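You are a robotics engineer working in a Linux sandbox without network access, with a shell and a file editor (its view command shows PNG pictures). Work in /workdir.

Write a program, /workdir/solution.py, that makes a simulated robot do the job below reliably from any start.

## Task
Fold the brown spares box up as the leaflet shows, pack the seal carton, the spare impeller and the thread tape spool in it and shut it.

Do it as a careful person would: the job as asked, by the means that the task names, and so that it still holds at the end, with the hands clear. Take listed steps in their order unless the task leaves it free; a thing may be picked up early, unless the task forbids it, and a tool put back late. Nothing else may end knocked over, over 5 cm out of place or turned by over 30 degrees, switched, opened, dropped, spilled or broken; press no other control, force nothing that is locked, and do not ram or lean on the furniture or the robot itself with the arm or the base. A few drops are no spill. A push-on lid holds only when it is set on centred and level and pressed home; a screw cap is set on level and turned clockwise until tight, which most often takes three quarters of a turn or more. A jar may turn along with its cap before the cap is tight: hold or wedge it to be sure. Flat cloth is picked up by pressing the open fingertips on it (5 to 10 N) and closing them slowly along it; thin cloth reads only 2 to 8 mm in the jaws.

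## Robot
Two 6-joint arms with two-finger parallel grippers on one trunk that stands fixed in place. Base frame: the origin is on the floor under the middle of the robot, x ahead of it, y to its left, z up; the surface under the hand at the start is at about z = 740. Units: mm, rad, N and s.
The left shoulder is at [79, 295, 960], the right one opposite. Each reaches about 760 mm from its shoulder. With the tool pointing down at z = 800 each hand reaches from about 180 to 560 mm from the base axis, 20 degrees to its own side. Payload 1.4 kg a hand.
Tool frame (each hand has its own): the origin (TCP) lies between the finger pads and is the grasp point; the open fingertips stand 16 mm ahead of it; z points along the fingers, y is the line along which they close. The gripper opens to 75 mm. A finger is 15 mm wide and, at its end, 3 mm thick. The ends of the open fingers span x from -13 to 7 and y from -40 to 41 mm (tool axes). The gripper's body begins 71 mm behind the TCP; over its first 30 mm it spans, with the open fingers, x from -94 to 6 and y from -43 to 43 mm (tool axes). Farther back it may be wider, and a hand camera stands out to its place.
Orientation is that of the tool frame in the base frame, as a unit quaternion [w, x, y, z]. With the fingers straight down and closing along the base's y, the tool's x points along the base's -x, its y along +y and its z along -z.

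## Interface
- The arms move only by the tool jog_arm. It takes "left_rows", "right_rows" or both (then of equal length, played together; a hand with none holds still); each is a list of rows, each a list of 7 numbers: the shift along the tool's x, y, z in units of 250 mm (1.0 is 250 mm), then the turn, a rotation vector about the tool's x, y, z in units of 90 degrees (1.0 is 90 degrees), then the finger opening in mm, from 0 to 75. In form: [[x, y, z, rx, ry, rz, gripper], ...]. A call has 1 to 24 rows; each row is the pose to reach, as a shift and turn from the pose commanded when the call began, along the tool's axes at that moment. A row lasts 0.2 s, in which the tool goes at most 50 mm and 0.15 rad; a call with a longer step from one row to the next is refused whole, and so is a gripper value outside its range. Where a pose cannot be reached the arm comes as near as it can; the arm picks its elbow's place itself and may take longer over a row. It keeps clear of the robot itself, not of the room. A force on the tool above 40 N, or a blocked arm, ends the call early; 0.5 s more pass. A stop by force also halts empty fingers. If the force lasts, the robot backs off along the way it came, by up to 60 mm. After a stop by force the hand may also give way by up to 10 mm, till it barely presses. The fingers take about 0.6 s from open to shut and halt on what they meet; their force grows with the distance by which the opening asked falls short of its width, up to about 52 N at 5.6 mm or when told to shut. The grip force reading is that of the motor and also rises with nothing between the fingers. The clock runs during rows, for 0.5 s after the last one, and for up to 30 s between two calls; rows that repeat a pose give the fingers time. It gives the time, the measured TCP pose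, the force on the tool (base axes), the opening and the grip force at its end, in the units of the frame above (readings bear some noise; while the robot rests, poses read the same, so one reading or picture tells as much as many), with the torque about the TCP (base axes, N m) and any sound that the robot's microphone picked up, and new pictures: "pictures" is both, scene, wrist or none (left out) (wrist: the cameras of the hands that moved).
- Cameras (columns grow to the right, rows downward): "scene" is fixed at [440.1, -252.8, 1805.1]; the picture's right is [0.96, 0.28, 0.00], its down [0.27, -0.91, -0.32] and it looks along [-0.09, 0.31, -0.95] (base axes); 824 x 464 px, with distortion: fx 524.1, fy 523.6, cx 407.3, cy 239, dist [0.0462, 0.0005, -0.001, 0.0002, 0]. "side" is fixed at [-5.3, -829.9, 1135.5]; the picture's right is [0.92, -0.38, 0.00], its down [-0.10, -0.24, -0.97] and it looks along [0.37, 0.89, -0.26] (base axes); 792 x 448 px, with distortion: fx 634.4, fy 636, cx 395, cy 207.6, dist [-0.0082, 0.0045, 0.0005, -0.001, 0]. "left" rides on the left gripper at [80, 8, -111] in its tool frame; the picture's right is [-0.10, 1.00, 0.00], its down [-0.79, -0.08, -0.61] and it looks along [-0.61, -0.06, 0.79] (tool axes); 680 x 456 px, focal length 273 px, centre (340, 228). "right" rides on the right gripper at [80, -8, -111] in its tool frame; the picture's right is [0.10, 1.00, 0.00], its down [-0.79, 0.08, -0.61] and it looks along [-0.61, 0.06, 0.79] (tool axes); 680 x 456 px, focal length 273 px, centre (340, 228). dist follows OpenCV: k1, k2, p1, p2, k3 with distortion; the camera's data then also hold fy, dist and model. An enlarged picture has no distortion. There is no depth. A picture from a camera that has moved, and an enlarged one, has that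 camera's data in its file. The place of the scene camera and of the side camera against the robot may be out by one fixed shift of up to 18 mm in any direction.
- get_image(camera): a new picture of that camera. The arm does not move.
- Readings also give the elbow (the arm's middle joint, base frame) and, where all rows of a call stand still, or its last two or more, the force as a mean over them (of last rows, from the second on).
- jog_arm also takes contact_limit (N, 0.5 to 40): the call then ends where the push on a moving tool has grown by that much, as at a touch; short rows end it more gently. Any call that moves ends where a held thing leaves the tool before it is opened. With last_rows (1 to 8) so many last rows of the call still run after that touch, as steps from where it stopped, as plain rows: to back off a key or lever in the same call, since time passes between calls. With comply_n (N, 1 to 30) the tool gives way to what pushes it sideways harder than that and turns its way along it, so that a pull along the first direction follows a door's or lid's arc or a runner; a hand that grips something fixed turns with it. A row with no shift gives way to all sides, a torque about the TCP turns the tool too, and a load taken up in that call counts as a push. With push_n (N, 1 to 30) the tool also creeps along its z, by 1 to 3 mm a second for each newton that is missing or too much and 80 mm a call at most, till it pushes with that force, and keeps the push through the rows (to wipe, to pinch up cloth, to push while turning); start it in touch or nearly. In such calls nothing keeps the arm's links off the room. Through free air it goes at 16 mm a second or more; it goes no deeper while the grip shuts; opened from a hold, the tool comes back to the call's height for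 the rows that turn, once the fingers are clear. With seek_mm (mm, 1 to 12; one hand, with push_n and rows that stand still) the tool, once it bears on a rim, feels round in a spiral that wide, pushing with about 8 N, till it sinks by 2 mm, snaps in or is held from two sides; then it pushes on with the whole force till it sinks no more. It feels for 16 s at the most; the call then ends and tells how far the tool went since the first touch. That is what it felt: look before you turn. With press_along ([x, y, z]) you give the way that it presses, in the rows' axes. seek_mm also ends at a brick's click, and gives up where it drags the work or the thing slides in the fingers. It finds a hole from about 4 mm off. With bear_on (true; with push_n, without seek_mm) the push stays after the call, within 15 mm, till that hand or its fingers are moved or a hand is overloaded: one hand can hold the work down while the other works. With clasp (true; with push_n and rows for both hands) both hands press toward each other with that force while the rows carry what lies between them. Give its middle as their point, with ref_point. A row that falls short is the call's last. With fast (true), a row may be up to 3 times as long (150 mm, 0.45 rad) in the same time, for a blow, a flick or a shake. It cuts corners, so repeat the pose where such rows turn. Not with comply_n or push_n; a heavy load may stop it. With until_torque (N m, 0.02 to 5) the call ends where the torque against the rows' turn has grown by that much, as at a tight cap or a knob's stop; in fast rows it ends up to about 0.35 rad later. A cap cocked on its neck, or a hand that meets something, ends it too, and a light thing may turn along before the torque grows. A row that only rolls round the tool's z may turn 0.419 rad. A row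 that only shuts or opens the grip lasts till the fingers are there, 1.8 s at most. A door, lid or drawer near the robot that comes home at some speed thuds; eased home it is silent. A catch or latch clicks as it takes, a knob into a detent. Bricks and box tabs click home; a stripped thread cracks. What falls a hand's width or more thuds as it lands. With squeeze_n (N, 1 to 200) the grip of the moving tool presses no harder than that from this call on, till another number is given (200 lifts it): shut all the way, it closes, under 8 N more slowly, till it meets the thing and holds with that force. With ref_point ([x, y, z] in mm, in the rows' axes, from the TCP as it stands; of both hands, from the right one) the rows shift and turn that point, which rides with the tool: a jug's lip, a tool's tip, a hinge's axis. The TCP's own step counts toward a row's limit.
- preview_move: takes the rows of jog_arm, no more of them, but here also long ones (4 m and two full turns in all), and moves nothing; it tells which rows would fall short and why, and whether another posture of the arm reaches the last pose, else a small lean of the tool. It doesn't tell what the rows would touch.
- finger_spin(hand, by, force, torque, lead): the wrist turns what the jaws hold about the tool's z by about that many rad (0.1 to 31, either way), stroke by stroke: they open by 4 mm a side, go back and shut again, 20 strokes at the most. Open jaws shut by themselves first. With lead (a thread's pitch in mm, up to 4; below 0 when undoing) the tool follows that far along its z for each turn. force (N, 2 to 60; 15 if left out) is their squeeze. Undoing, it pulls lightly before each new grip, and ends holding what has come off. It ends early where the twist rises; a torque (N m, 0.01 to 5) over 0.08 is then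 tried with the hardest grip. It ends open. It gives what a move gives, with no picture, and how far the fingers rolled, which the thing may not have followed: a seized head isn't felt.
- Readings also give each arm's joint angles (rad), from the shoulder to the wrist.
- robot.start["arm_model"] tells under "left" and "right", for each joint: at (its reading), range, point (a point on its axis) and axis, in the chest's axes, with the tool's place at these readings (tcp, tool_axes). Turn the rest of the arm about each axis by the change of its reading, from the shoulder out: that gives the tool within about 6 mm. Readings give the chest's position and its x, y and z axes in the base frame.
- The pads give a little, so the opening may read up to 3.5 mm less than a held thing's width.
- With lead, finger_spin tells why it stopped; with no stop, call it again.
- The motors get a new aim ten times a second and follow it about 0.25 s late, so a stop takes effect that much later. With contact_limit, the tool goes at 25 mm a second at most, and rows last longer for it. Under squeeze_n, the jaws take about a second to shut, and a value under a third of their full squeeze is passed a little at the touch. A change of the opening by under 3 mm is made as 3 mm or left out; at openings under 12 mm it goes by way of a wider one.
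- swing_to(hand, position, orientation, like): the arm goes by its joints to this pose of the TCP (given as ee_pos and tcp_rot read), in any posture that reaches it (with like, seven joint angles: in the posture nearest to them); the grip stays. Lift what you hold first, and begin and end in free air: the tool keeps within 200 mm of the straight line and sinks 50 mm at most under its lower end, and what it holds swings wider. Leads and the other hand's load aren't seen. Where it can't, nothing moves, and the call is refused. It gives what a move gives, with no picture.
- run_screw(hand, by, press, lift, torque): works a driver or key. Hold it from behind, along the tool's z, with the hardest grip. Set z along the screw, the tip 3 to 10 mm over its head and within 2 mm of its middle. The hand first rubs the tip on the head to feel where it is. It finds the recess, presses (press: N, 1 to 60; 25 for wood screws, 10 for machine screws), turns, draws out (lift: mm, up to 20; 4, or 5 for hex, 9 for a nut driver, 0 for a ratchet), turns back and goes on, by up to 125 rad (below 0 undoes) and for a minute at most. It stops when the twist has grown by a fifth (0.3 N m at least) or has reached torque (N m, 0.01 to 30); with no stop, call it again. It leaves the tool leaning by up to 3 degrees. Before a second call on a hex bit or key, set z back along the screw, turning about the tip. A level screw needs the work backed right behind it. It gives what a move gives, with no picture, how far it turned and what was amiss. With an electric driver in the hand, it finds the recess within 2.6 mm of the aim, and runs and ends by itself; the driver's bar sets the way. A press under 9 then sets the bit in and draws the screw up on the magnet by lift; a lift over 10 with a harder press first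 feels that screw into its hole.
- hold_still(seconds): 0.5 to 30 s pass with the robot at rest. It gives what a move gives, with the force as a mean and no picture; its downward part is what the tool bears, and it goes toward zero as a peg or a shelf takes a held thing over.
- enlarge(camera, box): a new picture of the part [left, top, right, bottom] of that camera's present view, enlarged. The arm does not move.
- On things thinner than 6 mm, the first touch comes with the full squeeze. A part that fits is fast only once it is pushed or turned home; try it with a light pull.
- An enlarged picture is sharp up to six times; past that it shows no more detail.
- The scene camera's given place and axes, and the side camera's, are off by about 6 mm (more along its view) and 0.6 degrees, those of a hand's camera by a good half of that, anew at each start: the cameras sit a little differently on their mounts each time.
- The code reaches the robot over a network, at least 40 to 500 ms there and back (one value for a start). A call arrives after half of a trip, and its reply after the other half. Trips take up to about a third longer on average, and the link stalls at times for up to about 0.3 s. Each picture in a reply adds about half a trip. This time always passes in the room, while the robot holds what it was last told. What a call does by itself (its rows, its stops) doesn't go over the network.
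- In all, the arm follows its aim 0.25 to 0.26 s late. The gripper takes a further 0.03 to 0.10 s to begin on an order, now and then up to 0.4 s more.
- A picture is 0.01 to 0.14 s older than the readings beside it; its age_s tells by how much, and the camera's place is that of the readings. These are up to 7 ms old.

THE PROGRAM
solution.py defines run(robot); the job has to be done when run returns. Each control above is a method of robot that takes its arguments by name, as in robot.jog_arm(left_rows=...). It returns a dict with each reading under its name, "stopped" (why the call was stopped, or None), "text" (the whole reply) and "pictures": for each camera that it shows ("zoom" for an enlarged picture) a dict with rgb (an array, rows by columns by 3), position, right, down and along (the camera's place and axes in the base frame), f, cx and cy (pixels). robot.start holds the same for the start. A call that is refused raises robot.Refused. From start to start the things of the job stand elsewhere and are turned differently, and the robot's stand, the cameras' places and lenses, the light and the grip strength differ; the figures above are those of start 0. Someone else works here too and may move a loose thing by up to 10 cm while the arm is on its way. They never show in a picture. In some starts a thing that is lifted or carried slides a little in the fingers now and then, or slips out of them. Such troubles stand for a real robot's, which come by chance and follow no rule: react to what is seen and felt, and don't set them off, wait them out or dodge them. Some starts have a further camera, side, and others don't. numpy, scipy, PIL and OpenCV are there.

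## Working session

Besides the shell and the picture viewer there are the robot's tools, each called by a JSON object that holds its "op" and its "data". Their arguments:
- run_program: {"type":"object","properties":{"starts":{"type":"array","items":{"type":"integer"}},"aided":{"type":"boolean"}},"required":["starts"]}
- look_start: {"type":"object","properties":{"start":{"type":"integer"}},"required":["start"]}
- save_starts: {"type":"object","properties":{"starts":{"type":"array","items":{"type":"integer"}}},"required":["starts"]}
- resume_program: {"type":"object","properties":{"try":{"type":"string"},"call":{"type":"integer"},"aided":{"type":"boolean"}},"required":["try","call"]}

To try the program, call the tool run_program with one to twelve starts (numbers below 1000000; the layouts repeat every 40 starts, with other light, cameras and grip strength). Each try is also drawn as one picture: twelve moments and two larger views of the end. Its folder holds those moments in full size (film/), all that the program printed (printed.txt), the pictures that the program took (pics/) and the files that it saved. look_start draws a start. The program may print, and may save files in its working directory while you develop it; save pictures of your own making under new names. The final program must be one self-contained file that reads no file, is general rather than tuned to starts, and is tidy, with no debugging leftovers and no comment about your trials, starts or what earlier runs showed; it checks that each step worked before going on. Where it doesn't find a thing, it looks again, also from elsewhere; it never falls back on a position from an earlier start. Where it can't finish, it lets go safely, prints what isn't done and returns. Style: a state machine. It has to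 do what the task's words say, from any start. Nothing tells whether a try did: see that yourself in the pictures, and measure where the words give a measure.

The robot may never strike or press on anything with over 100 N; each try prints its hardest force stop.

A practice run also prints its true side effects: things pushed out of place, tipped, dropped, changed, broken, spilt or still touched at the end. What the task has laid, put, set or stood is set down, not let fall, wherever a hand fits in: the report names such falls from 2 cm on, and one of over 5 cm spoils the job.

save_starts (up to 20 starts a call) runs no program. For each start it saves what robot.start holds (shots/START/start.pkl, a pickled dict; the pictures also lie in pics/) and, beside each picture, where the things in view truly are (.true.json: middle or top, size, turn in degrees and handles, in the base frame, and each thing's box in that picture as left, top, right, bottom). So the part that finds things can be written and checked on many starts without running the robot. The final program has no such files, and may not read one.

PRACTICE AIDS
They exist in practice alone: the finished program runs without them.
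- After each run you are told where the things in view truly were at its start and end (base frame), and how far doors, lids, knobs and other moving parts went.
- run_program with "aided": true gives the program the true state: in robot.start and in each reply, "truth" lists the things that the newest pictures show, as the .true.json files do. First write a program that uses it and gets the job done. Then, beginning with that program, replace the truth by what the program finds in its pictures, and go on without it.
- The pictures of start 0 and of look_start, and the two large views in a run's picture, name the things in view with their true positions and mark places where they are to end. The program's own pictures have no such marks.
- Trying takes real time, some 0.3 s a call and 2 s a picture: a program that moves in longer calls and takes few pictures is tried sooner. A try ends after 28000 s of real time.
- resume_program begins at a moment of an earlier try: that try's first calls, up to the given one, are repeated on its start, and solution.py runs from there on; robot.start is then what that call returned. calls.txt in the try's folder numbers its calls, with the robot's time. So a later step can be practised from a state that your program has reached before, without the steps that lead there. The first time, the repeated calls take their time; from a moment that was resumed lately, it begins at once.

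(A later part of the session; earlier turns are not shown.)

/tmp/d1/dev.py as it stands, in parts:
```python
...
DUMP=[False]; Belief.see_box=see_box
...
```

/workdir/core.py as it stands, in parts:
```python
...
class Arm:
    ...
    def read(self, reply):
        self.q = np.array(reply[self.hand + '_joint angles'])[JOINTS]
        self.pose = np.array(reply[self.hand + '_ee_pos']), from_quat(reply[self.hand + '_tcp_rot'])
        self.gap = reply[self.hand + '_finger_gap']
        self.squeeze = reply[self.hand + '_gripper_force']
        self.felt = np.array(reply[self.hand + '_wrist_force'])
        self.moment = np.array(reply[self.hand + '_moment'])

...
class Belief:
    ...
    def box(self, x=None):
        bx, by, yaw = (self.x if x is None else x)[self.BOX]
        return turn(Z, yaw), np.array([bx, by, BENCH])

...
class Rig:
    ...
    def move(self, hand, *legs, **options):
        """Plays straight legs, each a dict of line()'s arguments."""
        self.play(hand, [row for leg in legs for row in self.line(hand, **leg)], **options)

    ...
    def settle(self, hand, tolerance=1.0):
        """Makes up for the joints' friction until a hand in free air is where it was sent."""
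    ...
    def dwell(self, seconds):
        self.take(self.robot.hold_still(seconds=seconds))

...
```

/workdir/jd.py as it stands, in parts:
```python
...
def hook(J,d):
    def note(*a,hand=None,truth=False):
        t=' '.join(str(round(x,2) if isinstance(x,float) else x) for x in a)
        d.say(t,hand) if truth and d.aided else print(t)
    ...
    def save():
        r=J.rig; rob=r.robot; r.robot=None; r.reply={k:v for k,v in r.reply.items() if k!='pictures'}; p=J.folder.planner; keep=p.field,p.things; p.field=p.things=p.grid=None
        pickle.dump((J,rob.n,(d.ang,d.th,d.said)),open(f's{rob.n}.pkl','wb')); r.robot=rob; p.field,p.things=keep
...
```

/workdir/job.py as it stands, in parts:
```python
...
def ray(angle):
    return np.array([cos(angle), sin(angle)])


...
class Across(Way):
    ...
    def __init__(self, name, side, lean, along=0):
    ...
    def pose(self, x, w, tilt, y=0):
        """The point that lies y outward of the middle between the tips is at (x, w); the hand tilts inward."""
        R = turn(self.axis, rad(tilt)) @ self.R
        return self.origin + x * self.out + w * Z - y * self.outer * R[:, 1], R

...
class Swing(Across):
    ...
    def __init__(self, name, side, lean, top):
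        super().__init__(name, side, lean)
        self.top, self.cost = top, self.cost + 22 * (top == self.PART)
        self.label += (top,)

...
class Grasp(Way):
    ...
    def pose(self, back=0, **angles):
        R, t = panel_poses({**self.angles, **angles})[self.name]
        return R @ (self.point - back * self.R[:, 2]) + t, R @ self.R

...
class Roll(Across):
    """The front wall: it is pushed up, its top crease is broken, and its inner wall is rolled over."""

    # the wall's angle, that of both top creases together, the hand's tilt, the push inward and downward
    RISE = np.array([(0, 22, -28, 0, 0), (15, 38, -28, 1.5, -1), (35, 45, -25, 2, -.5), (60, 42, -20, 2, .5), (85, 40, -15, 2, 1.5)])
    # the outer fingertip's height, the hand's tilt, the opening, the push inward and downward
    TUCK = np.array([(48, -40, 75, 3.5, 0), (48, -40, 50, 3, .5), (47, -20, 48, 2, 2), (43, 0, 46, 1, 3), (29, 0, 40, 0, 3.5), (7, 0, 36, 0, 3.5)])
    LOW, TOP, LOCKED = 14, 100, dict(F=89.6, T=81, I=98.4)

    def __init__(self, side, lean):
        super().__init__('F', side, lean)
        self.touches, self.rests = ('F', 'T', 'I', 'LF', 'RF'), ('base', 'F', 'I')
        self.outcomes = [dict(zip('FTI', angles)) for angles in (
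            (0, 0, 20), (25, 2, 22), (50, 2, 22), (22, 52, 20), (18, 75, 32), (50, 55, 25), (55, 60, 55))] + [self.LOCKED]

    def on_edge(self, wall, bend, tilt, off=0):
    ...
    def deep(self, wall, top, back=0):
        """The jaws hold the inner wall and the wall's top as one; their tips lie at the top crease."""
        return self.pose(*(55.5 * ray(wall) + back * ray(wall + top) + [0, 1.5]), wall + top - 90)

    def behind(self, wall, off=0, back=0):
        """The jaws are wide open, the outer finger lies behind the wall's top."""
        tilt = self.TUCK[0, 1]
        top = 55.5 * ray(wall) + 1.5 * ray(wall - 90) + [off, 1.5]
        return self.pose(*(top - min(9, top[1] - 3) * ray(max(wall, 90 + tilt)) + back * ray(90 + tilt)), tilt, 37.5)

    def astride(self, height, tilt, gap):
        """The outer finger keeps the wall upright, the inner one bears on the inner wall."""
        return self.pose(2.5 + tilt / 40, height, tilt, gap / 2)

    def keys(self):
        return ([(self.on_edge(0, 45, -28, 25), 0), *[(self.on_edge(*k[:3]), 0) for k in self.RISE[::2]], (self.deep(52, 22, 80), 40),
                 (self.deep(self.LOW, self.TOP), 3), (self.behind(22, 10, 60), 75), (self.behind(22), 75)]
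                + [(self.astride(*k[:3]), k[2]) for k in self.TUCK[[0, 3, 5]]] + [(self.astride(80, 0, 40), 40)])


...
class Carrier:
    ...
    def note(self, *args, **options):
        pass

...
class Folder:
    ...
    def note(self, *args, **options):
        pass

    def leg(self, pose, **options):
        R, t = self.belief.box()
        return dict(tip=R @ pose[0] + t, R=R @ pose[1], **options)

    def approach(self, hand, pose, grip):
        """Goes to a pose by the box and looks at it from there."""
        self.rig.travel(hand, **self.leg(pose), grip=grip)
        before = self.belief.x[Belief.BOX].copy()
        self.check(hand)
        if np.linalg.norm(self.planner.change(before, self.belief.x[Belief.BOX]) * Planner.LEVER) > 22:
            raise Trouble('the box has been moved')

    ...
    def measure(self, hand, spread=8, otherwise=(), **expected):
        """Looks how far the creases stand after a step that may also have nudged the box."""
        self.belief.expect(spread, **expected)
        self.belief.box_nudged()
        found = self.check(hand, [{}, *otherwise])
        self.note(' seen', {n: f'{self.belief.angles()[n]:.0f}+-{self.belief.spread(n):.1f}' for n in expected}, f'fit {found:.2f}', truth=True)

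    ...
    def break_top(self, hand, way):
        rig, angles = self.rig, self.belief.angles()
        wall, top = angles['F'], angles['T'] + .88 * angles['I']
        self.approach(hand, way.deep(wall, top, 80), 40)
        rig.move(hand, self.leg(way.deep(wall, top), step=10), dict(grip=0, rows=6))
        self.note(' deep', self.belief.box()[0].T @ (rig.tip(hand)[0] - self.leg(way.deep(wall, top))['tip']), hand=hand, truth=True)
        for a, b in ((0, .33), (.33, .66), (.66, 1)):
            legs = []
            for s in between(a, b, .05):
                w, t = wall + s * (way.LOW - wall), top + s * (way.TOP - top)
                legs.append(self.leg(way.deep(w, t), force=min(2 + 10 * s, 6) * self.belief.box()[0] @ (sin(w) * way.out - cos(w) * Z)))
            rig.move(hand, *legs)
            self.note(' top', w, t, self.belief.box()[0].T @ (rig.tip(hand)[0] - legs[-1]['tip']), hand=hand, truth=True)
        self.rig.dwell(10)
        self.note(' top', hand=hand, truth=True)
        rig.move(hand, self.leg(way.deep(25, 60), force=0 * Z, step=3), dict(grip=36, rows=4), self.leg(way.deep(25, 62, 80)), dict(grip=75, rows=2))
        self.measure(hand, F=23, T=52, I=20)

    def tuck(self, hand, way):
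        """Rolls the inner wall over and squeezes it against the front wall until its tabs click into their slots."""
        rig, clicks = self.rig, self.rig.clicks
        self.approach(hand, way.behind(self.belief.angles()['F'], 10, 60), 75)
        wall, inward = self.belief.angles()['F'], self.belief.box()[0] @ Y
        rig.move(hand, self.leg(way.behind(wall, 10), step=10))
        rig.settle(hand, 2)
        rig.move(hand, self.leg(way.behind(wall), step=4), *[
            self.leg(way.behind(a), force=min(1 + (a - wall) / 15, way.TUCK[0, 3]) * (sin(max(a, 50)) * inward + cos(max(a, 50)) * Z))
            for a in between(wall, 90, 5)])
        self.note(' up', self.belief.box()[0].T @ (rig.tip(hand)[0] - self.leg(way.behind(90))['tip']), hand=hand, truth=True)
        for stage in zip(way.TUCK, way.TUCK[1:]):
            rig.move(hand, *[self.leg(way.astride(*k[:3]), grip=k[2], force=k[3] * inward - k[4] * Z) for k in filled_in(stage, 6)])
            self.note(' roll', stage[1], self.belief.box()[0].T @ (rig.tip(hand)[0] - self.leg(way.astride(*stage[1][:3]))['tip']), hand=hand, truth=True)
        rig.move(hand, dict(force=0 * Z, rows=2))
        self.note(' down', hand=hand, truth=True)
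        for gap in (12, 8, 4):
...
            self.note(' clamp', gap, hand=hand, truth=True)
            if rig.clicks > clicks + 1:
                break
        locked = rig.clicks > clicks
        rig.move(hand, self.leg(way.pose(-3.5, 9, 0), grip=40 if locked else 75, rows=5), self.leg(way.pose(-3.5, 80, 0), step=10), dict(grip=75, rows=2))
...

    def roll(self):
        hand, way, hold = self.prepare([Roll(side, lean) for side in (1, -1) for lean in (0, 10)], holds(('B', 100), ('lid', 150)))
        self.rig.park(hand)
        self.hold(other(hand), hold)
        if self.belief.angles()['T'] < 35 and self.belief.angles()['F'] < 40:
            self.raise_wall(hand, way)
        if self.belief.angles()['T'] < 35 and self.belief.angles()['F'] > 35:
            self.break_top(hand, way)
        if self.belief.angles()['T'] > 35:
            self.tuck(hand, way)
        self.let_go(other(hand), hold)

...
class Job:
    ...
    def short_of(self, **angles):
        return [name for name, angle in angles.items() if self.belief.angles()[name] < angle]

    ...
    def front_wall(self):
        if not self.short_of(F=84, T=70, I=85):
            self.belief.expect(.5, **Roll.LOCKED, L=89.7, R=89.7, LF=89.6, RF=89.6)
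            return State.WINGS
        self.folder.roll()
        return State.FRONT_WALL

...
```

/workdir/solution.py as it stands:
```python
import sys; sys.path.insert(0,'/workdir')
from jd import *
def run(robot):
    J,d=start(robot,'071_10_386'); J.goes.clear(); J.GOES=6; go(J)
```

```bash
cd /workdir
python - <<'E'
s=open('job.py').read()
def rep(a,b,n=1):
    global s
    assert s.count(a)>=1,a
    s=s.replace(a,b,n)
rep('''    def behind(self, wall, off=0, back=0):''','''    def on_face(self, wall, top, inner, off):
        """The shut fingers stand before the middle of the inner wall."""
        slope = wall + top + inner
        return self.pose(*(55 * ray(wall) + 6.9 * ray(wall + top) + 30 * ray(slope) + (3 + off) * ray(slope - 90) + [0, 1.5]), -15)

    def behind(self, wall, off=0, back=0):''')
rep("(self.deep(self.LOW, self.TOP), 3), (self.behind","(self.deep(self.LOW, self.TOP), 3), (self.pose(*self.FLAT), 0), (self.behind")
rep("    LOW, TOP, LOCKED = 14, 100, dict(F=89.6, T=81, I=98.4)","    LOW, TOP, FLAT, LOCKED = 14, 100, (25, 7, -4), dict(F=89.6, T=81, I=98.4)")
rep('''    def tuck(self, hand, way):''','''    def fold_over(self, hand, way):
        """Presses the inner wall flat on the front wall. This sets the top crease, so that the tabs will drop into their slots."""
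        rig, inward = self.rig, self.belief.box()[0] @ Y
        self.approach(hand, way.on_face(*map(self.belief.angles().get, 'FTI'), 25), 0)
        angles = [self.belief.angles()[name] for name in 'FTI']
        rig.move(hand, self.leg(way.on_face(*angles, 8), step=8), self.leg(way.on_face(*angles, 0), step=4))
        if sum(angles) < 130:
            rig.move(hand, self.leg(way.pose(24, 48, -15), force=2 * inward - 2 * Z, step=4))
        self.note(' over', hand=hand, truth=True)
        rig.move(hand, self.leg(way.pose(*way.FLAT), force=-5 * Z, step=4), dict(force=-10 * Z, rows=3))
        self.note(' flat', hand=hand, truth=True)
        rig.dwell(10)
        self.note(' flat', hand=hand, truth=True)
        rig.move(hand, self.leg(way.pose(34, 40, -15), force=0 * Z, step=6), self.leg(way.pose(55, 95, -15), step=10), dict(grip=75, rows=2))
        self.measure(hand, F=16, T=76, I=32)

    def tuck(self, hand, way):''')
rep('''        if self.belief.angles()['T'] > 35:
            self.tuck(hand, way)
''','''        if self.belief.angles()['T'] > 35 and self.belief.angles()['F'] < 75:
            self.fold_over(hand, way)
            self.tuck(hand, way)
        if self.belief.angles()['F'] > 75 and not self.rig.clicks:
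            self.press_home(hand, way)
''')
rep('''    def roll(self):''','''    def press_home(self, hand, way):
        """Presses on a wall that stands although its tabs have not clicked."""
        self.approach(hand, way.pose(-5, 90, 0), 0)
        self.rig.move(hand, self.leg(way.pose(-5, 66, 0), step=10))
        self.rig.settle(hand)
        self.rig.move(hand, self.leg(way.pose(-5, 58, 0), step=3), dict(force=-18 * Z), dict(force=0 * Z), self.leg(way.pose(-5, 90, 0), grip=75))
        self.measure(hand, 3, way.outcomes[-3:], **way.LOCKED)

    def roll(self):''')
rep("        rig, clicks = self.rig, self.rig.clicks\n","        rig, rig.clicks = self.rig, 0\n")
rep("if rig.clicks > clicks + 1:","if rig.clicks > 1:")
rep("locked = rig.clicks > clicks","locked = rig.clicks > 0")
rep("        if not self.short_of(F=84, T=70, I=85):\n","        if self.rig.clicks and not self.short_of(F=82):\n")
rep("rig, rig.clicks = self.rig, 0\n","rig, self.rig.clicks = self.rig, 0\n")
open('job.py','w').write(s)
E
sed -i 's/J.GOES=6/J.GOES=7; STOP[0]=lambda J:J.goes[State.RECOVER]>3/' solution.py; export OMP_NUM_THREADS=1; python dry.py 10
```

```text
10 R.l >(420,0,45) L.l >(400,20,35) RB.l >(380,40,5) LB.l I.l LF.r RF.r F.r flap.l >(380,40,25) RW.l >(520,0,105) LW.r >(380,160,35) RW.l >(380,200,25) shut.l >(360,180,25) impe.r cart.r >(340,140,25) spoo.r >(360,120,5) shut.l [] 369c 23s
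```

{"op": "resume_program", "data": {"try": "071_start10", "call": 386, "aided": true}}

```text
start 10: the program ran to its end; ended at 1391 s after 484 calls; force stops 0; side effects: none; picture: runs/075_start10/film.png
truly, at the start (base frame, mm): brown spares box middle [392.0, -16.0, 741.0], turned 45.0 degrees; seal carton middle [253.0, -260.0, 752.0], turned 23.0 degrees; brown spares box inside top [391.0, -15.0, 743.0], turned 45.0 degrees; spare impeller middle [469.0, -253.0, 751.0], turned -74.0 degrees; thread tape spool middle [620.0, -203.0, 749.0], turned -129.0 degrees; brown spares box left back ear middle [246.0, -31.0, 741.0], turned to 0.0 degrees (shut 90.0, open 0.0); brown spares box back wall middle [326.0, 50.0, 741.0], turned to -0.0 degrees (shut 90.0, open 0.0); brown spares box left front ear middle [377.0, -162.0, 741.0], turned to -0.0 degrees (shut 90.0, open 0.0); brown spares box left lid wing middle [188.0, 43.0, 741.0], turned to 0.0 degrees (shut 90.0, open 0.0); brown spares box lid middle [263.0, 113.0, 741.0], turned to -0.0 degrees (shut 90.0, open 0.0); brown spares box left side middle [311.0, -97.0, 741.0], turned to -0.0 degrees (shut 90.0, open 0.0); brown spares box lid flap middle [203.0, 173.0, 741.0], turned to 0.0 degrees (shut 90.0, open 0.0); brown spares box right back ear middle [407.0, 130.0, 741.0], turned to 0.0 degrees (shut 90.0, open 0.0); brown spares box right lid wing middle [333.0, 188.0, 741.0], turned to 0.0 degrees (shut 90.0, open 0.0); brown spares box front wall middle [459.0, -83.0, 741.0], turned to -0.0 degrees (shut 90.0, open 0.0); brown spares box wall top middle [481.0, -105.0, 741.0], turned to -0.0 degrees (shut 90.0, open 0.0)
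truly, at the end (base frame, mm): brown spares box middle [372.0, 50.0, 741.0], turned 11.0 degrees; seal carton middle [253.0, -260.0, 752.0], turned 23.0 degrees; brown spares box inside top [372.0, 51.0, 743.0], turned 11.0 degrees; spare impeller middle [469.0, -253.0, 751.0], turned -74.0 degrees; thread tape spool middle [620.0, -203.0, 749.0], turned -129.0 degrees; brown spares box lid flap middle [320.0, 312.0, 742.0], turned to 0.1 degrees (shut 90.0, open 0.0); brown spares box lid middle [337.0, 230.0, 742.0], turned to -0.2 degrees (shut 90.0, open 0.0); brown spares box left lid wing middle [236.0, 213.0, 742.0], turned to 0.2 degrees (shut 90.0, open 0.0); brown spares box right lid wing middle [436.0, 252.0, 742.0], turned to 0.2 degrees (shut 90.0, open 0.0); brown spares box back wall middle [354.0, 142.0, 742.0], turned to 0.4 degrees (shut 90.0, open 0.0); brown spares box left back ear middle [293.0, 102.0, 777.0], turned to 83.9 degrees (shut 90.0, open 0.0); brown spares box right back ear middle [426.0, 127.0, 777.0], turned to 86.6 degrees (shut 90.0, open 0.0)
truly, parts that move: brown spares box left back ear turns from 90 (shut) to 0 (open) degrees: 0 at the start, 0 to 85 on the way, 83.9 at the end; brown spares box back wall turns from 90 (shut) to 0 (open) degrees: -0 at the start, -0 to 15.8 on the way, 0.4 at the end; brown spares box left front ear turns from 90 (shut) to 0 (open) degrees: -0 at the start, -0 to 157.4 on the way, 93.9 at the end; brown spares box left lid wing turns from 90 (shut) to 0 (open) degrees: 0 at the start, 0 to 0.2 on the way, 0.2 at the end; brown spares box lid turns from 90 (shut) to 0 (open) degrees: -0 at the start, -0.2 to 6.5 on the way, -0.2 at the end; brown spares box left side turns from 90 (shut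) to 0 (open) degrees: -0 at the start, -0 to 87.8 on the way, 71.2 at the end; brown spares box lid flap turns from 90 (shut) to 0 (open) degrees: 0 at the start, 0 to 0.1 on the way, 0.1 at the end; brown spares box right back ear turns from 90 (shut) to 0 (open) degrees: 0 at the start, 0 to 87.5 on the way, 86.6 at the end
64,49,11)
plan right ('F', 1, 10, 0) ('lid', 150, 180, 0)
 over {} [372, 48] 11.0 [ -3.4 -95.3  47.8] F[-2.2 -0.6  0.2] g0.0/30.1 hold 9.8
 flat {'F': -0.0, 'T': 73.8, 'I': 109.9} [372, 48] 11.0 [ -4.4 -92.8   4.1] F[-1.9  0.6  9.4] g0.0/30.1 hold 9.1
 flat {} [372, 48] 11.0 [ -4.3 -93.2   4.3] F[ 0.  -0.5  8.7] g0.0/30.1 hold 10.7
  (look036 right 0.83)
 seen {'F': '9+-2.1', 'T': '81+-5.7', 'I': '39+-5.5'} fit 0.83 {'F': 11.9, 'T': 50.5, 'I': 81.5} [372, 48] 11.0
  (look037 right 0.85)
 up [-0.9  0.2  1. ] {'RF': 97.5, 'B': 15.5, 'F': 33.5, 'T': 48.2, 'I': 80.6, 'lid': 2.4, 'LF': 97.4} [372, 52] 11.0 tilt 18 764.0 [ -0.9 -39.   74.1] F[-1.9 -2.3 -0.1] g75.0/0.1 hold 13.0
 roll [ 48.  -40.   50.    3.    0.5] [-1.1  4.6  1. ] {'RF': 94.6, 'F': 30.4, 'lid': 3.6, 'LF': 94.5} [371, 53] 11.0 tilt 19 767.0 [ -1.1 -44.3  66.1] F[-0.1  0.7 -0.5] g49.8/0.1 hold 11.4
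 roll [ 47. -20.  48.   2.   2.] [-2.2 -1.5 -5. ] {'RF': 112.9, 'F': 40.9, 'T': 39.1, 'I': 93.9, 'LF': 112.7} [372, 52] 11.0 tilt 18 765.0 [ -2.2 -47.4  51.3] F[-1.2 -3.4  1.3] g48.0/5.3 hold 9.1
  # 834 stopped in row 6 (right hand): the held thing left the tool; the commanded pose is now the measured one
 roll [43.  0. 46.  1.  3.] [ -3.4 -10.8  -6.2] {'RF': 134.4, 'B': 13.2, 'F': 52.1, 'T': 41.1, 'I': 105.9, 'LF': 134.1} [372, 52] 11.0 tilt 16 763.0 [ -3.4 -56.8  37.9] F[ 0.1 -4.2  1.5] g45.8/6.3 hold 8.6
 roll [29.   0.  40.   0.   3.5] [ -4.6 -12.8  -7.1] {'B': 10.8, 'F': 55.5, 'T': 22.9, 'I': 127.7, 'lid': 0.4} [372, 51] 11.0 tilt 11 755.0 [ -4.6 -61.8  23. ] F[ 0.8 -1.   1.3] g42.6/29.0 hold 8.8
 roll [ 7.   0.  36.   0.   3.5] [ -4.7 -11.3   6.1] {'RF': 137.2, 'B': 8.1, 'F': 58.8, 'T': 18.3, 'I': 131.7, 'LF': 137.0} [372, 50] 11.0 tilt 8 751.0 [ -4.7 -62.3  14.1] F[-2.3 -5.6  7.7] g42.0/50.5 hold 8.2
 down {} [372, 50] 11.0 tilt 8 750.0 [ -4.5 -63.1  13.1] F[-3.1 -6.2  5.9] g42.0/50.5 hold 9.2
 clamp 12 {'B': 6.3} [372, 50] 11.0 tilt 6 749.0 [ -3.7 -65.5  10.2] F[-0.6  0.2  0.8] g42.0/50.5 hold 9.9
 clamp 8 {} [372, 50] 11.0 tilt 6 749.0 [ -3.6 -65.   10.2] F[ 0.2 -1.2  1.5] g42.0/50.4 hold 9.8
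 clamp 4 {} [372, 50] 11.0 tilt 6 749.0 [ -3.8 -64.3  10. ] F[ 1.  -0.6  0.5] g41.8/50.0 hold 9.8
  (look038 right 0.00)
 seen {'F': '19+-1.2', 'T': '83+-5.2', 'I': '39+-5.5'} fit 0.85 {'RF': 94.0, 'B': 0.3, 'F': 21.9, 'T': 40.1, 'I': 81.0, 'LF': 93.9} [372, 50] 11.0
Not done: rolling the front wall over the ears; folding the wings and the flap; raising the back wall; packing the parts; shutting the lid
```

```bash
cd /workdir; sed -n 1,62p runs/075_start10/printed.txt | cut -c1-200
```

```text
== FRONT_WALL call 386 t=737 box (361,46,9)
plan right ('F', 1, 10, 0) ('lid', 150, 180, 0)
 seen {'F': '44+-1.2', 'I': '28+-2.3'} fit 0.99 {'F': 44.8, 'T': 1.4, 'I': 27.8} [369, 42] 10.0
 deep [0.4 0.3 0.6] {'F': 46.7, 'T': 16.2, 'I': 10.3} [369, 42] 10.0 [   0.4 -105.9   42. ] F[-0.1 -1.1  4.5] g2.6/52.3 hold 11.1
 top 34.36 50.76 [ 1.9 -2.8 -0.4] {'F': 34.5, 'T': 40.7, 'I': 13.0} [369, 42] 10.0 [   1.9 -115.2   33.4] F[-0.4  1.3  4.6] g2.6/51.8 hold 11.6
 top 24.33 75.01 [ 0.6 -0.7  1.9] {'F': 27.1, 'T': 57.5, 'I': 17.0} [369, 42] 10.0 [   0.6 -117.7   27.3] F[-1.4 -0.1  6.3] g2.8/52.0 hold 9.8
 top 14.0 100.0 [1.  2.9 9.3] {'F': 24.8, 'T': 68.8, 'I': 22.1} [369, 42] 10.0 [   1.  -117.5   25.3] F[-0.5  0.4 10.6] g3.2/52.0 hold 11.2
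 top {'F': 19.3, 'T': 81.8, 'I': 14.1} [369, 42] 10.0 [   0.6 -119.2   21.1] F[-0.4 -1.   6.5] g2.6/52.0 hold 10.8
 seen {'F': '30+-1.2', 'T': '49+-4.9', 'I': '18+-4.3'} fit 0.99 {'F': 30.1, 'T': 46.2, 'I': 20.2} [369, 42] 10.0
 over {'F': 43.3, 'T': 77.9, 'I': 40.0} [369, 42] 10.0 [  0.2 -89.4  52. ] F[-2.  -2.9  4.4] g0.0/40.1 hold 10.5
 flat {'RF': 99.6, 'F': -0.1, 'T': 135.7, 'I': 46.1, 'LF': 99.6} [369, 42] 10.0 [   0.5 -101.3    8.4] F[-1.8 -2.1 10.4] g0.0/40.0 hold 11.0
 flat {'RF': 100.9, 'T': 138.0, 'I': 43.6, 'LF': 100.9} [369, 42] 10.0 [   0.5 -100.3    8.1] F[ 0.3 -1.  10.3] g0.0/40.0 hold 11.6
  (look006 right 0.80)
 seen {'F': '7+-2.8', 'T': '73+-7.6', 'I': '32+-8.0'} fit 0.80 {'F': 5.8, 'T': 136.6, 'LF': 104.2} [369, 42] 10.0
  (look007 right 0.81)
  settle [-0.1  0.6  1.5] -> [-0.1  0.6  1.5] 0 calls; trim [0. 0. 0. 0. 0. 0.]
 up [0.5 2.8 3.6] {'RF': 129.3, 'B': 14.8, 'F': 30.6, 'T': 132.5, 'lid': 4.1, 'L': 81.0, 'LF': 129.0} [368, 46] 10.0 tilt 19 767.0 [  0.5 -36.5  76.8] F[-1.8 -2.9  0.3] g75.0/0.1 hold 13.5
 roll [ 48.  -40.   50.    3.    0.5] [-0.   6.2  2.4] {'RF': 124.7, 'F': 26.8, 'L': 78.9, 'LF': 124.5} [368, 46] 10.0 tilt 20 769.0 [ -0.  -42.6  67.6] F[-1.7 -1.5 -0.1] g49.8/0.1 hold 12.5
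 roll [ 47. -20.  48.   2.   2.] [-1.4 -3.2 -4.8] {'RF': 128.6, 'B': 15.8, 'F': 30.6, 'LF': 128.4} [368, 46] 10.0 tilt 20 769.0 [ -1.4 -49.1  51.4] F[-0.  -2.7  0.4] g50.0/0.8 hold 9.7
 roll [43.  0. 46.  1.  3.] [-2.7 -9.9 -3.5] {'RF': 144.6, 'F': 48.9, 'T': 129.6, 'lid': 2.9, 'LF': 144.4} [369, 46] 10.0 tilt 18 765.0 [ -2.7 -55.9  40.5] F[-2.1 -3.9  0.6] g47.2/1.0 hold 8.6
 roll [29.   0.  40.   0.   3.5] [-3.8 -9.9 -6.8] {'RF': 152.4, 'B': 10.6, 'F': 61.2, 'T': 128.1, 'lid': 0.0, 'LF': 152.2} [369, 43] 10.0 tilt 11 754.0 [ -3.8 -58.9  23.2] F[-0.7 -3.2  2.3] g41.6/2.0 
 roll [ 7.   0.  36.   0.   3.5] [-3.8 -8.9 -0. ] {'RF': 157.2, 'B': 3.0, 'F': 71.4, 'T': 114.6, 'I': 55.6, 'LF': 157.1} [369, 42] 10.0 tilt 3 745.0 [ -3.8 -59.9   8. ] F[-0.3 -0.8  4.1] g36.8/3.0 hol
 down {} [369, 42] 10.0 tilt 3 745.0 [ -4.2 -60.7   7.1] F[-0.6 -2.   2. ] g36.8/2.9 hold 10.6
 clamp 12 {'RF': 153.0, 'B': 5.1, 'F': 83.4, 'T': 81.7, 'I': 92.2, 'L': 77.5, 'LF': 152.9} [369, 43] 10.0 tilt 5 747.0 [ -2.  -59.4  12.9] F[-1.3 -1.   2.3] g14.4/27.4 hold 10.0
  # 469 stopped in row 4 (right hand): the held thing left the tool; the commanded pose is now the measured one
 clamp 8 {'RF': 108.8, 'B': 4.1, 'F': 80.4, 'T': 72.9, 'I': 110.5, 'LF': 108.6} [369, 43] 10.0 tilt 4 746.0 [ -2.8 -64.4  11.1] F[ 0.4  0.1 -0.2] g8.0/2.4 hold 10.4
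 clamp 4 {'F': 82.3, 'T': 72.0, 'I': 111.6} [369, 43] 10.0 tilt 4 746.0 [ -2.3 -63.2  10.7] F[0.3 0.8 1.4] g6.2/32.0 hold 11.2
  (look008 right 0.69)
 seen {'F': '43+-1.9', 'T': '55+-5.7', 'I': '54+-5.5'} fit 0.76 {'RF': 99.9, 'B': 1.1, 'F': 42.0, 'T': 94.0, 'I': 88.1, 'LF': 99.9} [369, 43] 10.0 tilt 1 743.0
== FRONT_WALL call 481 t=873 box (351,44,10)
plan right ('F', 1, 10, 0) ('lid', 150, 180, 0)
  (look009 left 0.69)
  (look010 right 0.75)
 over {} [369, 43] 10.0 tilt 1 743.0 [ -3.  -81.   61.7] F[-0.4 -1.  -0.2] g0.0/39.1 hold 10.9
 flat {'RF': 94.1, 'B': -0.0, 'F': -0.0, 'T': 102.1, 'I': 81.6, 'LF': 94.0} [369, 43] 10.0 [ -2.9 -96.3   5.1] F[ 0.2 -0.4  8.9] g0.0/38.9 hold 10.7
 flat {} [369, 43] 10.0 [ -2.9 -96.3   5.1] F[-1.1 -0.6 10.9] g0.0/38.7 hold 9.8
  (look011 right 0.76)
 seen {'F': '16+-2.3', 'T': '76+-7.8', 'I': '32+-8.0'} fit 0.76 {'F': 12.0, 'T': 82.8, 'I': 64.3} [369, 43] 10.0
  (look012 right 0.83)
  settle [-2.3  0.8  0.7] -> [-1.1  0.5 -1.1] 1 calls; trim [-1.1  5.3 -7.8  4.7  0.   0. ]
 up [-0.2  6.6  5.5] {'RB': 87.1, 'RF': 106.2, 'B': 13.7, 'F': 26.9, 'T': 81.3, 'lid': 6.2, 'LF': 105.8} [369, 48] 10.0 tilt 20 770.0 [ -0.2 -32.7  78.7] F[-1.2 -2.  -0.1] g75.0/0.5 hold 12.3
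 roll [ 48.  -40.   50.    3.    0.5] [-0.4  8.4  2.6] {'RF': 104.0, 'LF': 103.7} [369, 48] 10.0 tilt 20 770.0 [ -0.4 -40.5  67.7] F[-0.9 -0.9 -0.1] g49.6/0.1 hold 11.8
 roll [ 47. -20.  48.   2.   2.] [-2.1 -2.8 -3.4] {'RF': 109.4, 'F': 30.0, 'T': 71.0, 'I': 74.1, 'LF': 109.0} [369, 48] 10.0 tilt 20 770.0 [ -2.1 -48.7  52.8] F[-0.8 -3.4  1.1] g48.2/7.4 hold 9.7
 roll [43.  0. 46.  1.  3.] [ -2.6 -12.5  -7.1] {'RF': 137.4, 'F': 47.2, 'T': 63.0, 'I': 92.2, 'lid': 3.5, 'LF': 137.1} [369, 46] 10.0 tilt 16 764.0 [ -2.6 -58.5  36.9] F[-0.3 -3.8  1.7] g45.8/4.9 hol
 roll [29.   0.  40.   0.   3.5] [-3.2 -9.8 -5.9] {'RF': 138.6, 'B': 11.6, 'F': 55.6, 'T': 30.9, 'I': 122.7, 'lid': 0.0, 'L': 75.1, 'LF': 138.3} [369, 45] 10.0 tilt 12 755.0 [ -3.2 -58.8  24.2] F[-1.4
 roll [ 7.   0.  36.   0.   3.5] [-3.4 -8.5  7.5] {'RF': 141.5, 'B': 7.9, 'F': 60.2, 'T': 17.5, 'I': 134.4, 'LF': 141.2} [370, 44] 10.0 tilt 8 751.0 [ -3.4 -59.5  15.5] F[-3.  -4.1  7.7] g39.8/40.1 ho
 down {} [370, 44] 10.0 tilt 8 751.0 [ -4.1 -59.9  14.4] F[-3.6 -3.8  5.8] g39.8/39.6 hold 9.7
 clamp 12 {'B': 6.8, 'T': 15.6, 'I': 136.4} [370, 44] 10.0 tilt 7 749.0 [ -1.9 -61.5  12.5] F[-0.7 -1.   2.7] g39.0/48.0 hold 10.8
 clamp 8 {} [370, 44] 10.0 tilt 7 749.0 [ -2.6 -61.4  11.9] F[0.7 0.2 2. ] g38.8/47.6 hold 10.3
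 clamp 4 {} [370, 44] 10.0 tilt 7 749.0 [ -2.1 -62.1  11.9] F[ 1.1 -0.4  2.6] g38.8/47.3 hold 10.6
  (look013 right 0.00)
 seen {'F': '20+-1.5', 'T': '87+-4.7', 'I': '40+-4.9'} fit 0.87 {'RF': 94.1, 'B': 0.2, 'F': 23.2, 'T': 45.8, 'I': 81.0, 'LF': 94.0} [370, 44] 10.0
== FRONT_WALL call 545 t=960 box (353,40,10)
plan right ('F', 1, 10, 0) ('lid', 150, 180, 0)
  (look014 left 0.87)
 over {} [370, 44] 10.0 [ -4.2 -95.1  44.3] F[-1.1 -0.6  0.1] g0.0/37.4 hold 11.4
 flat {'F': -0.0, 'T': 76.4, 'I': 107.4} [370, 44] 10.0 [ -4.1 -93.5   4.1] F[-0.4 -0.6 10.2] g0.0/37.6 hold 10.1
 flat {} [370, 44] 10.0 [ -4.4 -93.6   4. ] F[ 0.3 -0.9  9.7] g0.0/36.5 hold 9.9
  (look016 right 0.76)
 seen {'F': '13+-2.7', 'T': '77+-6.9', 'I': '36+-5.2'} fit 0.76 {'F': 11.8, 'T': 53.5, 'I': 81.5} [370, 44] 10.0
  (look017 right 0.87)
 up [1.7 0.6 3.3] {'RF': 100.4, 'B': 15.3, 'F': 34.1, 'T': 50.6, 'I': 80.6, 'lid': 2.8, 'LB': 84.3, 'LF': 100.2} [369, 48] 10.0 tilt 18 765.0 [  1.7 -38.7  76.5] F[-1.5 -2.8  0.5] g75.0/0.7 hold 11.8
```

```bash
cd /workdir
sed -n '425,456p' runs/074_start10/calls.txt | tr '\n' ';'; python - <<'E'
s=open('/workdir/job.py').read(); i=s.index('    def tuck('); print(s[i:i+2600])
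E
```

```text
425 808.9 s get_image;426 812.3 s jog_arm;427 812.4 s get_image;428 814.3 s jog_arm;429 818.1 s jog_arm;430 818.2 s get_image;431 818.3 s get_image;432 820.1 s jog_arm;433 820.1 s get_image;434 820.2 s get_image;435 822.0 s jog_arm;436 822.1 s get_image;437 822.2 s get_image;438 824.0 s jog_arm;439 824.1 s get_image;440 824.2 s get_image;441 826.0 s jog_arm;442 826.0 s get_image;443 826.1 s get_image;444 828.4 s jog_arm;445 828.5 s get_image;446 828.6 s get_image;447 829.6 s jog_arm;448 829.7 s get_image;449 829.8 s get_image;450 833.4 s jog_arm;451 834.3 s jog_arm;452 835.1 s jog_arm;453 835.2 s get_image;454 835.3 s get_image;455 837.1 s jog_arm;456 837.1 s get_image;    def tuck(self, hand, way):
        """Rolls the inner wall over and squeezes it against the front wall until its tabs click into their slots."""
        rig, self.rig.clicks = self.rig, 0
        self.approach(hand, way.behind(self.belief.angles()['F'], 10, 60), 75)
        wall, inward = self.belief.angles()['F'], self.belief.box()[0] @ Y
        rig.move(hand, self.leg(way.behind(wall, 10), step=10))
        rig.settle(hand, 2)
        rig.move(hand, self.leg(way.behind(wall), step=4), *[
            self.leg(way.behind(a), force=min(1 + (a - wall) / 15, way.TUCK[0, 3]) * (sin(max(a, 50)) * inward + cos(max(a, 50)) * Z))
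            for a in between(wall, 90, 5)])
        self.note(' up', self.belief.box()[0].T @ (rig.tip(hand)[0] - self.leg(way.behind(90))['tip']), hand=hand, truth=True)
        for stage in zip(way.TUCK, way.TUCK[1:]):
            rig.move(hand, *[self.leg(way.astride(*k[:3]), grip=k[2], force=k[3] * inward - k[4] * Z) for k in filled_in(stage, 6)])
            self.note(' roll', stage[1], self.belief.box()[0].T @ (rig.tip(hand)[0] - self.leg(way.astride(*stage[1][:3]))['tip']), hand=hand, truth=True)
        rig.move(hand, dict(force=0 * Z, rows=2))
        self.note(' down', hand=hand, truth=True)
        for gap in (12, 8, 4):
            rig.move(hand, self.leg(way.astride(7, 0, max(gap, 8)), grip=gap, rows=10 if gap > 8 else 4))
            self.note(' clamp', gap, hand=hand, truth=True)
            if rig.clicks > 1:
                break
        locked = rig.clicks > 0
        rig.move(hand, self.leg(way.pose(-3.5, 9, 0), grip=40 if locked else 75, rows=5), self.leg(way.pose(-3.5, 80, 0), step=10), dict(grip=75, rows=2))
        self.measure(hand, 1 if locked else 8, way.outcomes[-5:], **way.LOCKED)

    def press_home(self, hand, way):
        """Presses on a wall that stands although its tabs have not clicked."""
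        self.approach(hand, way.pose(-5, 90, 0), 0)
        self.rig.move(hand, self.leg(way.pose(-5, 66, 0), step=10))
        self.rig.settle(hand)
        self.rig.move(hand, self.leg(way.pose(-5, 58, 0), step=3), dict(force=-18 * Z), dict(force=0 * Z), self.leg(way.pose(-5, 90, 0), grip=75))
        self.measure(hand, 3, way.outcomes[-3:], **way.LOCKED)

    def roll(self):
        hand, way, hold = self.prepare([Roll(side, lean) for side in (1, -1) for lean in (0, 10)], holds(('B', 100), ('lid', 150)))
        self.rig.park(hand)
        self.hold(other(hand), hold)
        if self.belief.angles()['T'] < 35 and self.belief.angles()['F'] < 40:
            self.raise_wall(hand, way)
        if self.belief.ang
```

```bash
cd /workdir; python - <<'E'
s=open('job.py').read()
def rep(a,b,n=1):
    global s
    assert s.count(a)>=1,a
    s=s.replace(a,b,n)
def cut(a,b):
    global s
    i=s.index(a); j=s.index(b,i); s=s[:i]+s[j:]
cut("    def on_face(","    def behind("); cut("    def fold_over(","    def tuck(")
rep("(self.pose(*self.FLAT), 0), ","")
rep("    LOW, TOP, FLAT, LOCKED = 14, 100, (25, 7, -4), dict(F=89.6, T=81, I=98.4)","    LOW, TOP, LOCKED = 8, 108, dict(F=89.6, T=81, I=98.4)")
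rep("            self.fold_over(hand, way)\n","")
rep("super().__init__('F', side, lean)","super().__init__('F', side, lean, 12 * side)")
rep("55.5 * ray(wall) + back * ray(wall + top) + [0, 1.5]","55 * ray(wall) + (back + 3.5) * ray(wall + top) + [0, 1.5]")
rep("their tips lie at the top crease","their tips lie just short of the top crease")
rep("(47, -20, 48, 2, 2), (43, 0, 46, 1, 3), (29, 0, 40, 0, 3.5), (7, 0, 36, 0, 3.5)])","(49, -22, 38, 2, 3), (47, 0, 32, 1, 4.5), (36, 0, 28, 0, 5)])")
rep("for k in self.TUCK[[0, 3, 5]]] + [(self.astride(80, 0, 40), 40)])","for k in self.TUCK[[0, 3]]] + [(self.astride(w, 0, 40), 40) for w in (7, 80)])")
rep("        rig.move(hand, self.leg(way.deep(wall, top), step=10), dict(grip=0, rows=6))\n","        rig.move(hand, self.leg(way.deep(wall, top), step=10))\n        rig.settle(hand)\n        rig.move(hand, dict(grip=0, rows=7), squeeze_n=20)\n")
rep("self.leg(way.deep(25, 62, 80)), dict(grip=75, rows=2))","self.leg(way.deep(25, 62, 80)), dict(grip=75, rows=2), squeeze_n=200)")
rep("        self.measure(hand, F=23, T=52, I=20)\n","        self.measure(hand, F=23, T=52, I=20)\n        self.note('SAVE')\n")
i=s.index("        rig.move(hand, dict(force=0 * Z, rows=2))\n        self.note(' down'"); j=s.index("        locked = rig.clicks > 0")
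s=s[:i]+'''        rig.dwell(8)
        self.note(' set', hand=hand, truth=True)
        self.note('SAVE')
        self.clamp(hand, way)

    def clamp(self, hand, way):
        rig = self.rig
        for height, gap, push in ((24, 30, 4), (19, 20, 6), (15, 14, 8), (12, 11, 8), (10, 8, 8), (10, 4, 8)):
            rig.move(hand, self.leg(way.astride(height, 0, max(gap, 8)), grip=gap, force=-push * Z, rows=4), dict(rows=2))
            self.note(' clamp', gap, hand=hand, truth=True)
            if rig.clicks > 1:
                break
        rig.move(hand, dict(force=0 * Z))
'''+s[j:]
open('job.py','w').write(s)
s=open('jd.py').read()
rep("        t=' '.join(","        if a==('SAVE',):\n            if DUMP[0]: d.save(); print('SAVE',J.rig.robot.n)\n            return\n        t=' '.join(")
open('jd.py','w').write(s)
E
sed -i 's/STOP\[0\]=lambda J:J.goes\[State.RECOVER\]>3/STOP[0]=lambda J:J.goes[State.FRONT_WALL]>1/' solution.py; cat solution.py; export OMP_NUM_THREADS=1; python dry.py 10
```

```text
import sys; sys.path.insert(0,'/workdir')
from jd import *
def run(robot):
    J,d=start(robot,'071_10_386'); J.goes.clear(); J.GOES=7; STOP[0]=lambda J:J.goes[State.FRONT_WALL]>1; go(J)
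10 R.l >(420,0,45) L.l >(400,20,35) RB.l >(380,40,5) LB.l I.l LF.r RF.r F.r flap.l >(380,40,25) RW.l >(520,0,105) LW.r >(380,160,35) RW.l >(380,200,25) shut.l >(360,180,25) impe.r cart.r >(340,140,25) spoo.r >(360,120,5) shut.l [] 364c 23s
```

{"op": "resume_program", "data": {"try": "071_start10", "call": 386, "aided": true}}

```text
start 10: the program ran to its end; ended at 859 s after 85 calls; force stops 0; side effects: sp box inner is still touched; picture: runs/076_start10/film.png
truly, at the start (base frame, mm): brown spares box middle [392.0, -16.0, 741.0], turned 45.0 degrees; seal carton middle [253.0, -260.0, 752.0], turned 23.0 degrees; brown spares box inside top [391.0, -15.0, 743.0], turned 45.0 degrees; spare impeller middle [469.0, -253.0, 751.0], turned -74.0 degrees; thread tape spool middle [620.0, -203.0, 749.0], turned -129.0 degrees; brown spares box left back ear middle [246.0, -31.0, 741.0], turned to 0.0 degrees (shut 90.0, open 0.0); brown spares box back wall middle [326.0, 50.0, 741.0], turned to -0.0 degrees (shut 90.0, open 0.0); brown spares box left front ear middle [377.0, -162.0, 741.0], turned to -0.0 degrees (shut 90.0, open 0.0); brown spares box left lid wing middle [188.0, 43.0, 741.0], turned to 0.0 degrees (shut 90.0, open 0.0); brown spares box lid middle [263.0, 113.0, 741.0], turned to -0.0 degrees (shut 90.0, open 0.0); brown spares box left side middle [311.0, -97.0, 741.0], turned to -0.0 degrees (shut 90.0, open 0.0); brown spares box lid flap middle [203.0, 173.0, 741.0], turned to 0.0 degrees (shut 90.0, open 0.0); brown spares box right back ear middle [407.0, 130.0, 741.0], turned to 0.0 degrees (shut 90.0, open 0.0); brown spares box right lid wing middle [333.0, 188.0, 741.0], turned to 0.0 degrees (shut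 90.0, open 0.0); brown spares box front wall middle [459.0, -83.0, 741.0], turned to -0.0 degrees (shut 90.0, open 0.0); brown spares box wall top middle [481.0, -105.0, 741.0], turned to -0.0 degrees (shut 90.0, open 0.0)
truly, at the end (base frame, mm): brown spares box middle [367.0, 43.0, 743.0], turned 9.0 degrees; seal carton middle [253.0, -260.0, 752.0], turned 23.0 degrees; brown spares box inside top [367.0, 45.0, 744.0], turned 9.0 degrees; spare impeller middle [469.0, -253.0, 751.0], turned -74.0 degrees; thread tape spool middle [620.0, -203.0, 749.0], turned -129.0 degrees; brown spares box inner wall middle [385.0, -67.0, 804.0], turned to 37.7 degrees (shut 90.0, open 0.0); brown spares box lid middle [338.0, 224.0, 741.0], turned to 0.0 degrees (shut 90.0, open 0.0); brown spares box back wall middle [352.0, 136.0, 741.0], turned to 0.9 degrees (shut 90.0, open 0.0); brown spares box wall top middle [386.0, -71.0, 774.0], turned to 34.4 degrees (shut 90.0, open 0.0); brown spares box left front ear middle [320.0, -29.0, 772.0], turned to 87.7 degrees (shut 90.0, open 0.0); brown spares box front wall middle [382.0, -46.0, 757.0], turned to 28.7 degrees (shut 90.0, open 0.0); brown spares box right front ear middle [435.0, -10.0, 772.0], turned to 87.8 degrees (shut 90.0, open 0.0); brown spares box left back ear middle [299.0, 100.0, 770.0], turned to 84.8 degrees (shut 90.0, open 0.0); brown spares box right back ear middle [415.0, 117.0, 770.0], turned to 87.3 degrees (shut 90.0, open 0.0); brown spares box left lid wing middle [237.0, 211.0, 742.0], turned to 0.2 degrees (shut 90.0, open 0.0); brown spares box left side middle [281.0, 30.0, 770.0], turned to 87.5 degrees (shut 90.0, open 0.0)
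truly, parts that move: brown spares box left back ear turns from 90 (shut) to 0 (open) degrees: 0 at the start, 0 to 85 on the way, 84.8 at the end; brown spares box back wall turns from 90 (shut) to 0 (open) degrees: -0 at the start, -0 to 12.9 on the way, 0.9 at the end; brown spares box left front ear turns from 90 (shut) to 0 (open) degrees: -0 at the start, -0 to 88.6 on the way, 87.7 at the end; brown spares box left lid wing turns from 90 (shut) to 0 (open) degrees: 0 at the start, 0 to 0.2 on the way, 0.2 at the end; brown spares box lid turns from 90 (shut) to 0 (open) degrees: -0 at the start, -0 to 3.4 on the way, 0 at the end; brown spares box left side turns from 90 (shut) to 0 (open) degrees: -0 at the start, -0 to 87.8 on the way, 87.5 at the end; brown spares box lid flap turns from 90 (shut) to 0 (open) degrees: 0 at the start, 0 to 0.1 on the way, 0.1 at the end; brown spares box right back ear turns from 90 (shut) to 0 (open) degrees: 0 at the start, 0 to 87.5 on the way, 87.3 at the end
5 -108.9   43.1] F[ 1.1 -0.3  2.8] g3.0/21.5 hold 11.6
 top 31.45 54.83 [-0.5 -5.6 -2.6] {'F': 30.0, 'T': 14.7, 'I': 45.0} [369, 42] 10.0 [ -12.5 -119.2   32.1] F[-0.4  0.7  3.2] g4.0/23.2 hold 11.1
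 top 19.9 81.02 [-0.9 -4.8 -3.1] {'F': 16.7, 'T': 39.9, 'I': 47.5} [369, 42] 10.0 [ -12.9 -122.3   21.6] F[-0.8 -0.7  3.9] g4.0/24.2 hold 10.7
 top 8.0 108.0 [-1.1 -4.3 -4.8] {'F': 2.4, 'T': 69.3} [369, 42] 10.0 [ -13.1 -123.8    8.5] F[-1.  -2.4  4.6] g4.0/22.8 hold 11.7
 top {'T': 70.8, 'I': 46.5} [369, 42] 10.0 [ -12.9 -123.2    8.2] F[-0.7 -2.7  3.7] g4.0/23.0 hold 11.6
 seen {'F': '19+-1.2', 'T': '48+-4.8', 'I': '20+-4.3'} fit 0.90 {'F': 20.1, 'T': 41.0, 'I': 25.0} [369, 42] 10.0
SAVE 426
 up [ 0.  -2.7 -0. ] {'B': 12.6, 'F': 42.4, 'lid': 1.7} [369, 44] 10.0 tilt 14 759.0 [-12.  -42.   73.1] F[-1.9 -4.8  0.9] g75.0/0.1 hold 12.4
 roll [ 48.  -40.   50.    3.    0.5] [-0.7  0.6 -1.1] {'F': 30.7, 'T': 32.8, 'I': 36.7, 'lid': 3.1} [369, 45] 10.0 tilt 16 763.0 [-12.7 -48.3  64. ] F[ 0.9 -0.7  0. ] g51.0/10.5 hold 11.5
 roll [ 49. -22.  38.   2.   3.] [-0.2 -3.5 -5. ] {'B': 11.7, 'F': 39.8, 'T': 11.7, 'I': 67.4} [369, 45] 10.0 tilt 15 762.0 [-12.2 -54.3  52.1] F[-0.5 -3.1  0.6] g46.4/46.7 hold 11.3
 roll [47.   0.  32.   1.   4.5] [-1.1 -8.  -9.5] {'B': 9.7, 'F': 54.5, 'T': 22.6} [369, 44] 10.0 tilt 12 758.0 [-13.1 -61.   38.6] F[-0.7 -3.2  1.1] g46.0/45.6 hold 10.6
 roll [36.  0. 28.  0.  5.] [ -2.4 -10.5  -9.6] {'B': 6.4, 'T': 27.0, 'lid': 1.9} [369, 43] 9.0 tilt 8 753.0 [-14.4 -65.5  27.4] F[ 3.3 -0.5 -0.1] g45.8/44.5 hold 9.8
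 set {} [368, 43] 9.0 tilt 8 752.0 [-14.1 -65.8  26. ] F[ 1.  -1.6  1.2] g45.8/44.3 hold 10.3
SAVE 447
 clamp 30 {'B': 4.6, 'F': 56.8, 'T': 29.0, 'I': 66.4, 'lid': 0.2} [368, 43] 9.0 tilt 5 747.0 [-14.9 -68.7  16.2] F[ 0.5 -1.8  1.4] g45.6/43.6 hold 9.8
 clamp 20 {'B': 1.6, 'T': 30.7} [368, 43] 9.0 tilt 2 743.0 [-15.9 -69.6   8.7] F[-0.  -1.3  1.9] g45.6/43.1 hold 10.8
 clamp 14 {'B': -0.0, 'F': 58.8} [367, 43] 9.0 [-16.1 -69.7   5.2] F[ 0.2 -1.   6.4] g45.6/42.5 hold 10.1
 clamp 11 {} [367, 43] 9.0 [-14.8 -70.8   5.2] F[ 1.1 -0.3  8.1] g45.6/42.9 hold 10.3
 clamp 8 {} [367, 43] 9.0 [-15.2 -71.    4.9] F[2.1 0.5 7.9] g45.4/42.2 hold 11.2
 clamp 4 {'I': 65.5} [367, 43] 9.0 [-14.7 -70.8   4.9] F[ 0.9 -0.6  7.9] g45.4/42.0 hold 11.4
  (look006 right 0.00)
 seen {'F': '25+-2.5', 'T': '55+-5.3', 'I': '22+-4.7'} fit 0.84 {'B': 1.4, 'F': 28.9, 'T': 34.4, 'I': 37.7} [367, 43] 9.0 tilt 1 743.0
== FRONT_WALL call 471 t=859 box (357,45,9)
halted
```

```bash
cd /workdir; sed -n 1,14p runs/076_start10/printed.txt | cut -c1-220; ls runs/076_start10 runs/076_start10/film | tr '\n' ' '
```

```text
== FRONT_WALL call 386 t=737 box (361,46,9)
plan right ('F', 1, 10, 12) ('lid', 150, 180, 0)
  (look002 right 0.89)
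 seen {'F': '43+-0.8', 'I': '30+-1.8'} fit 0.89 {'F': 43.6, 'T': 1.4, 'I': 30.2} [369, 42] 10.0
 deep [-0.5 -1.1 -0.2] {'F': 45.0, 'T': 6.9, 'I': 22.8} [369, 42] 10.0 [ -12.5 -108.9   43.1] F[ 1.1 -0.3  2.8] g3.0/21.5 hold 11.6
 top 31.45 54.83 [-0.5 -5.6 -2.6] {'F': 30.0, 'T': 14.7, 'I': 45.0} [369, 42] 10.0 [ -12.5 -119.2   32.1] F[-0.4  0.7  3.2] g4.0/23.2 hold 11.1
 top 19.9 81.02 [-0.9 -4.8 -3.1] {'F': 16.7, 'T': 39.9, 'I': 47.5} [369, 42] 10.0 [ -12.9 -122.3   21.6] F[-0.8 -0.7  3.9] g4.0/24.2 hold 10.7
 top 8.0 108.0 [-1.1 -4.3 -4.8] {'F': 2.4, 'T': 69.3} [369, 42] 10.0 [ -13.1 -123.8    8.5] F[-1.  -2.4  4.6] g4.0/22.8 hold 11.7
 top {'T': 70.8, 'I': 46.5} [369, 42] 10.0 [ -12.9 -123.2    8.2] F[-0.7 -2.7  3.7] g4.0/23.0 hold 11.6
 seen {'F': '19+-1.2', 'T': '48+-4.8', 'I': '20+-4.3'} fit 0.90 {'F': 20.1, 'T': 41.0, 'I': 25.0} [369, 42] 10.0
SAVE 426
 up [ 0.  -2.7 -0. ] {'B': 12.6, 'F': 42.4, 'lid': 1.7} [369, 44] 10.0 tilt 14 759.0 [-12.  -42.   73.1] F[-1.9 -4.8  0.9] g75.0/0.1 hold 12.4
 roll [ 48.  -40.   50.    3.    0.5] [-0.7  0.6 -1.1] {'F': 30.7, 'T': 32.8, 'I': 36.7, 'lid': 3.1} [369, 45] 10.0 tilt 16 763.0 [-12.7 -48.3  64. ] F[ 0.9 -0.7  0. ] g51.0/10.5 hold 11.5
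 roll [ 49. -22.  38.   2.   3.] [-0.2 -3.5 -5. ] {'B': 11.7, 'F': 39.8, 'T': 11.7, 'I': 67.4} [369, 45] 10.0 tilt 15 762.0 [-12.2 -54.3  52.1] F[-0.5 -3.1  0.6] g46.4/46.7 hold 11.3
runs/076_start10: calls.txt film film.png look002.pkl look006X.pkl pics printed.txt s386.pkl s426.pkl s447.pkl s471.pkl solution.py  runs/076_start10/film: 00_736s.png 01_777s.png 02_790s.png 03_794s.png 04_807s.png 05_822s.png 06_828s.png 07_839s.png 08_843s.png 09_847s.png 10_851s.png 11_859s.png 
```

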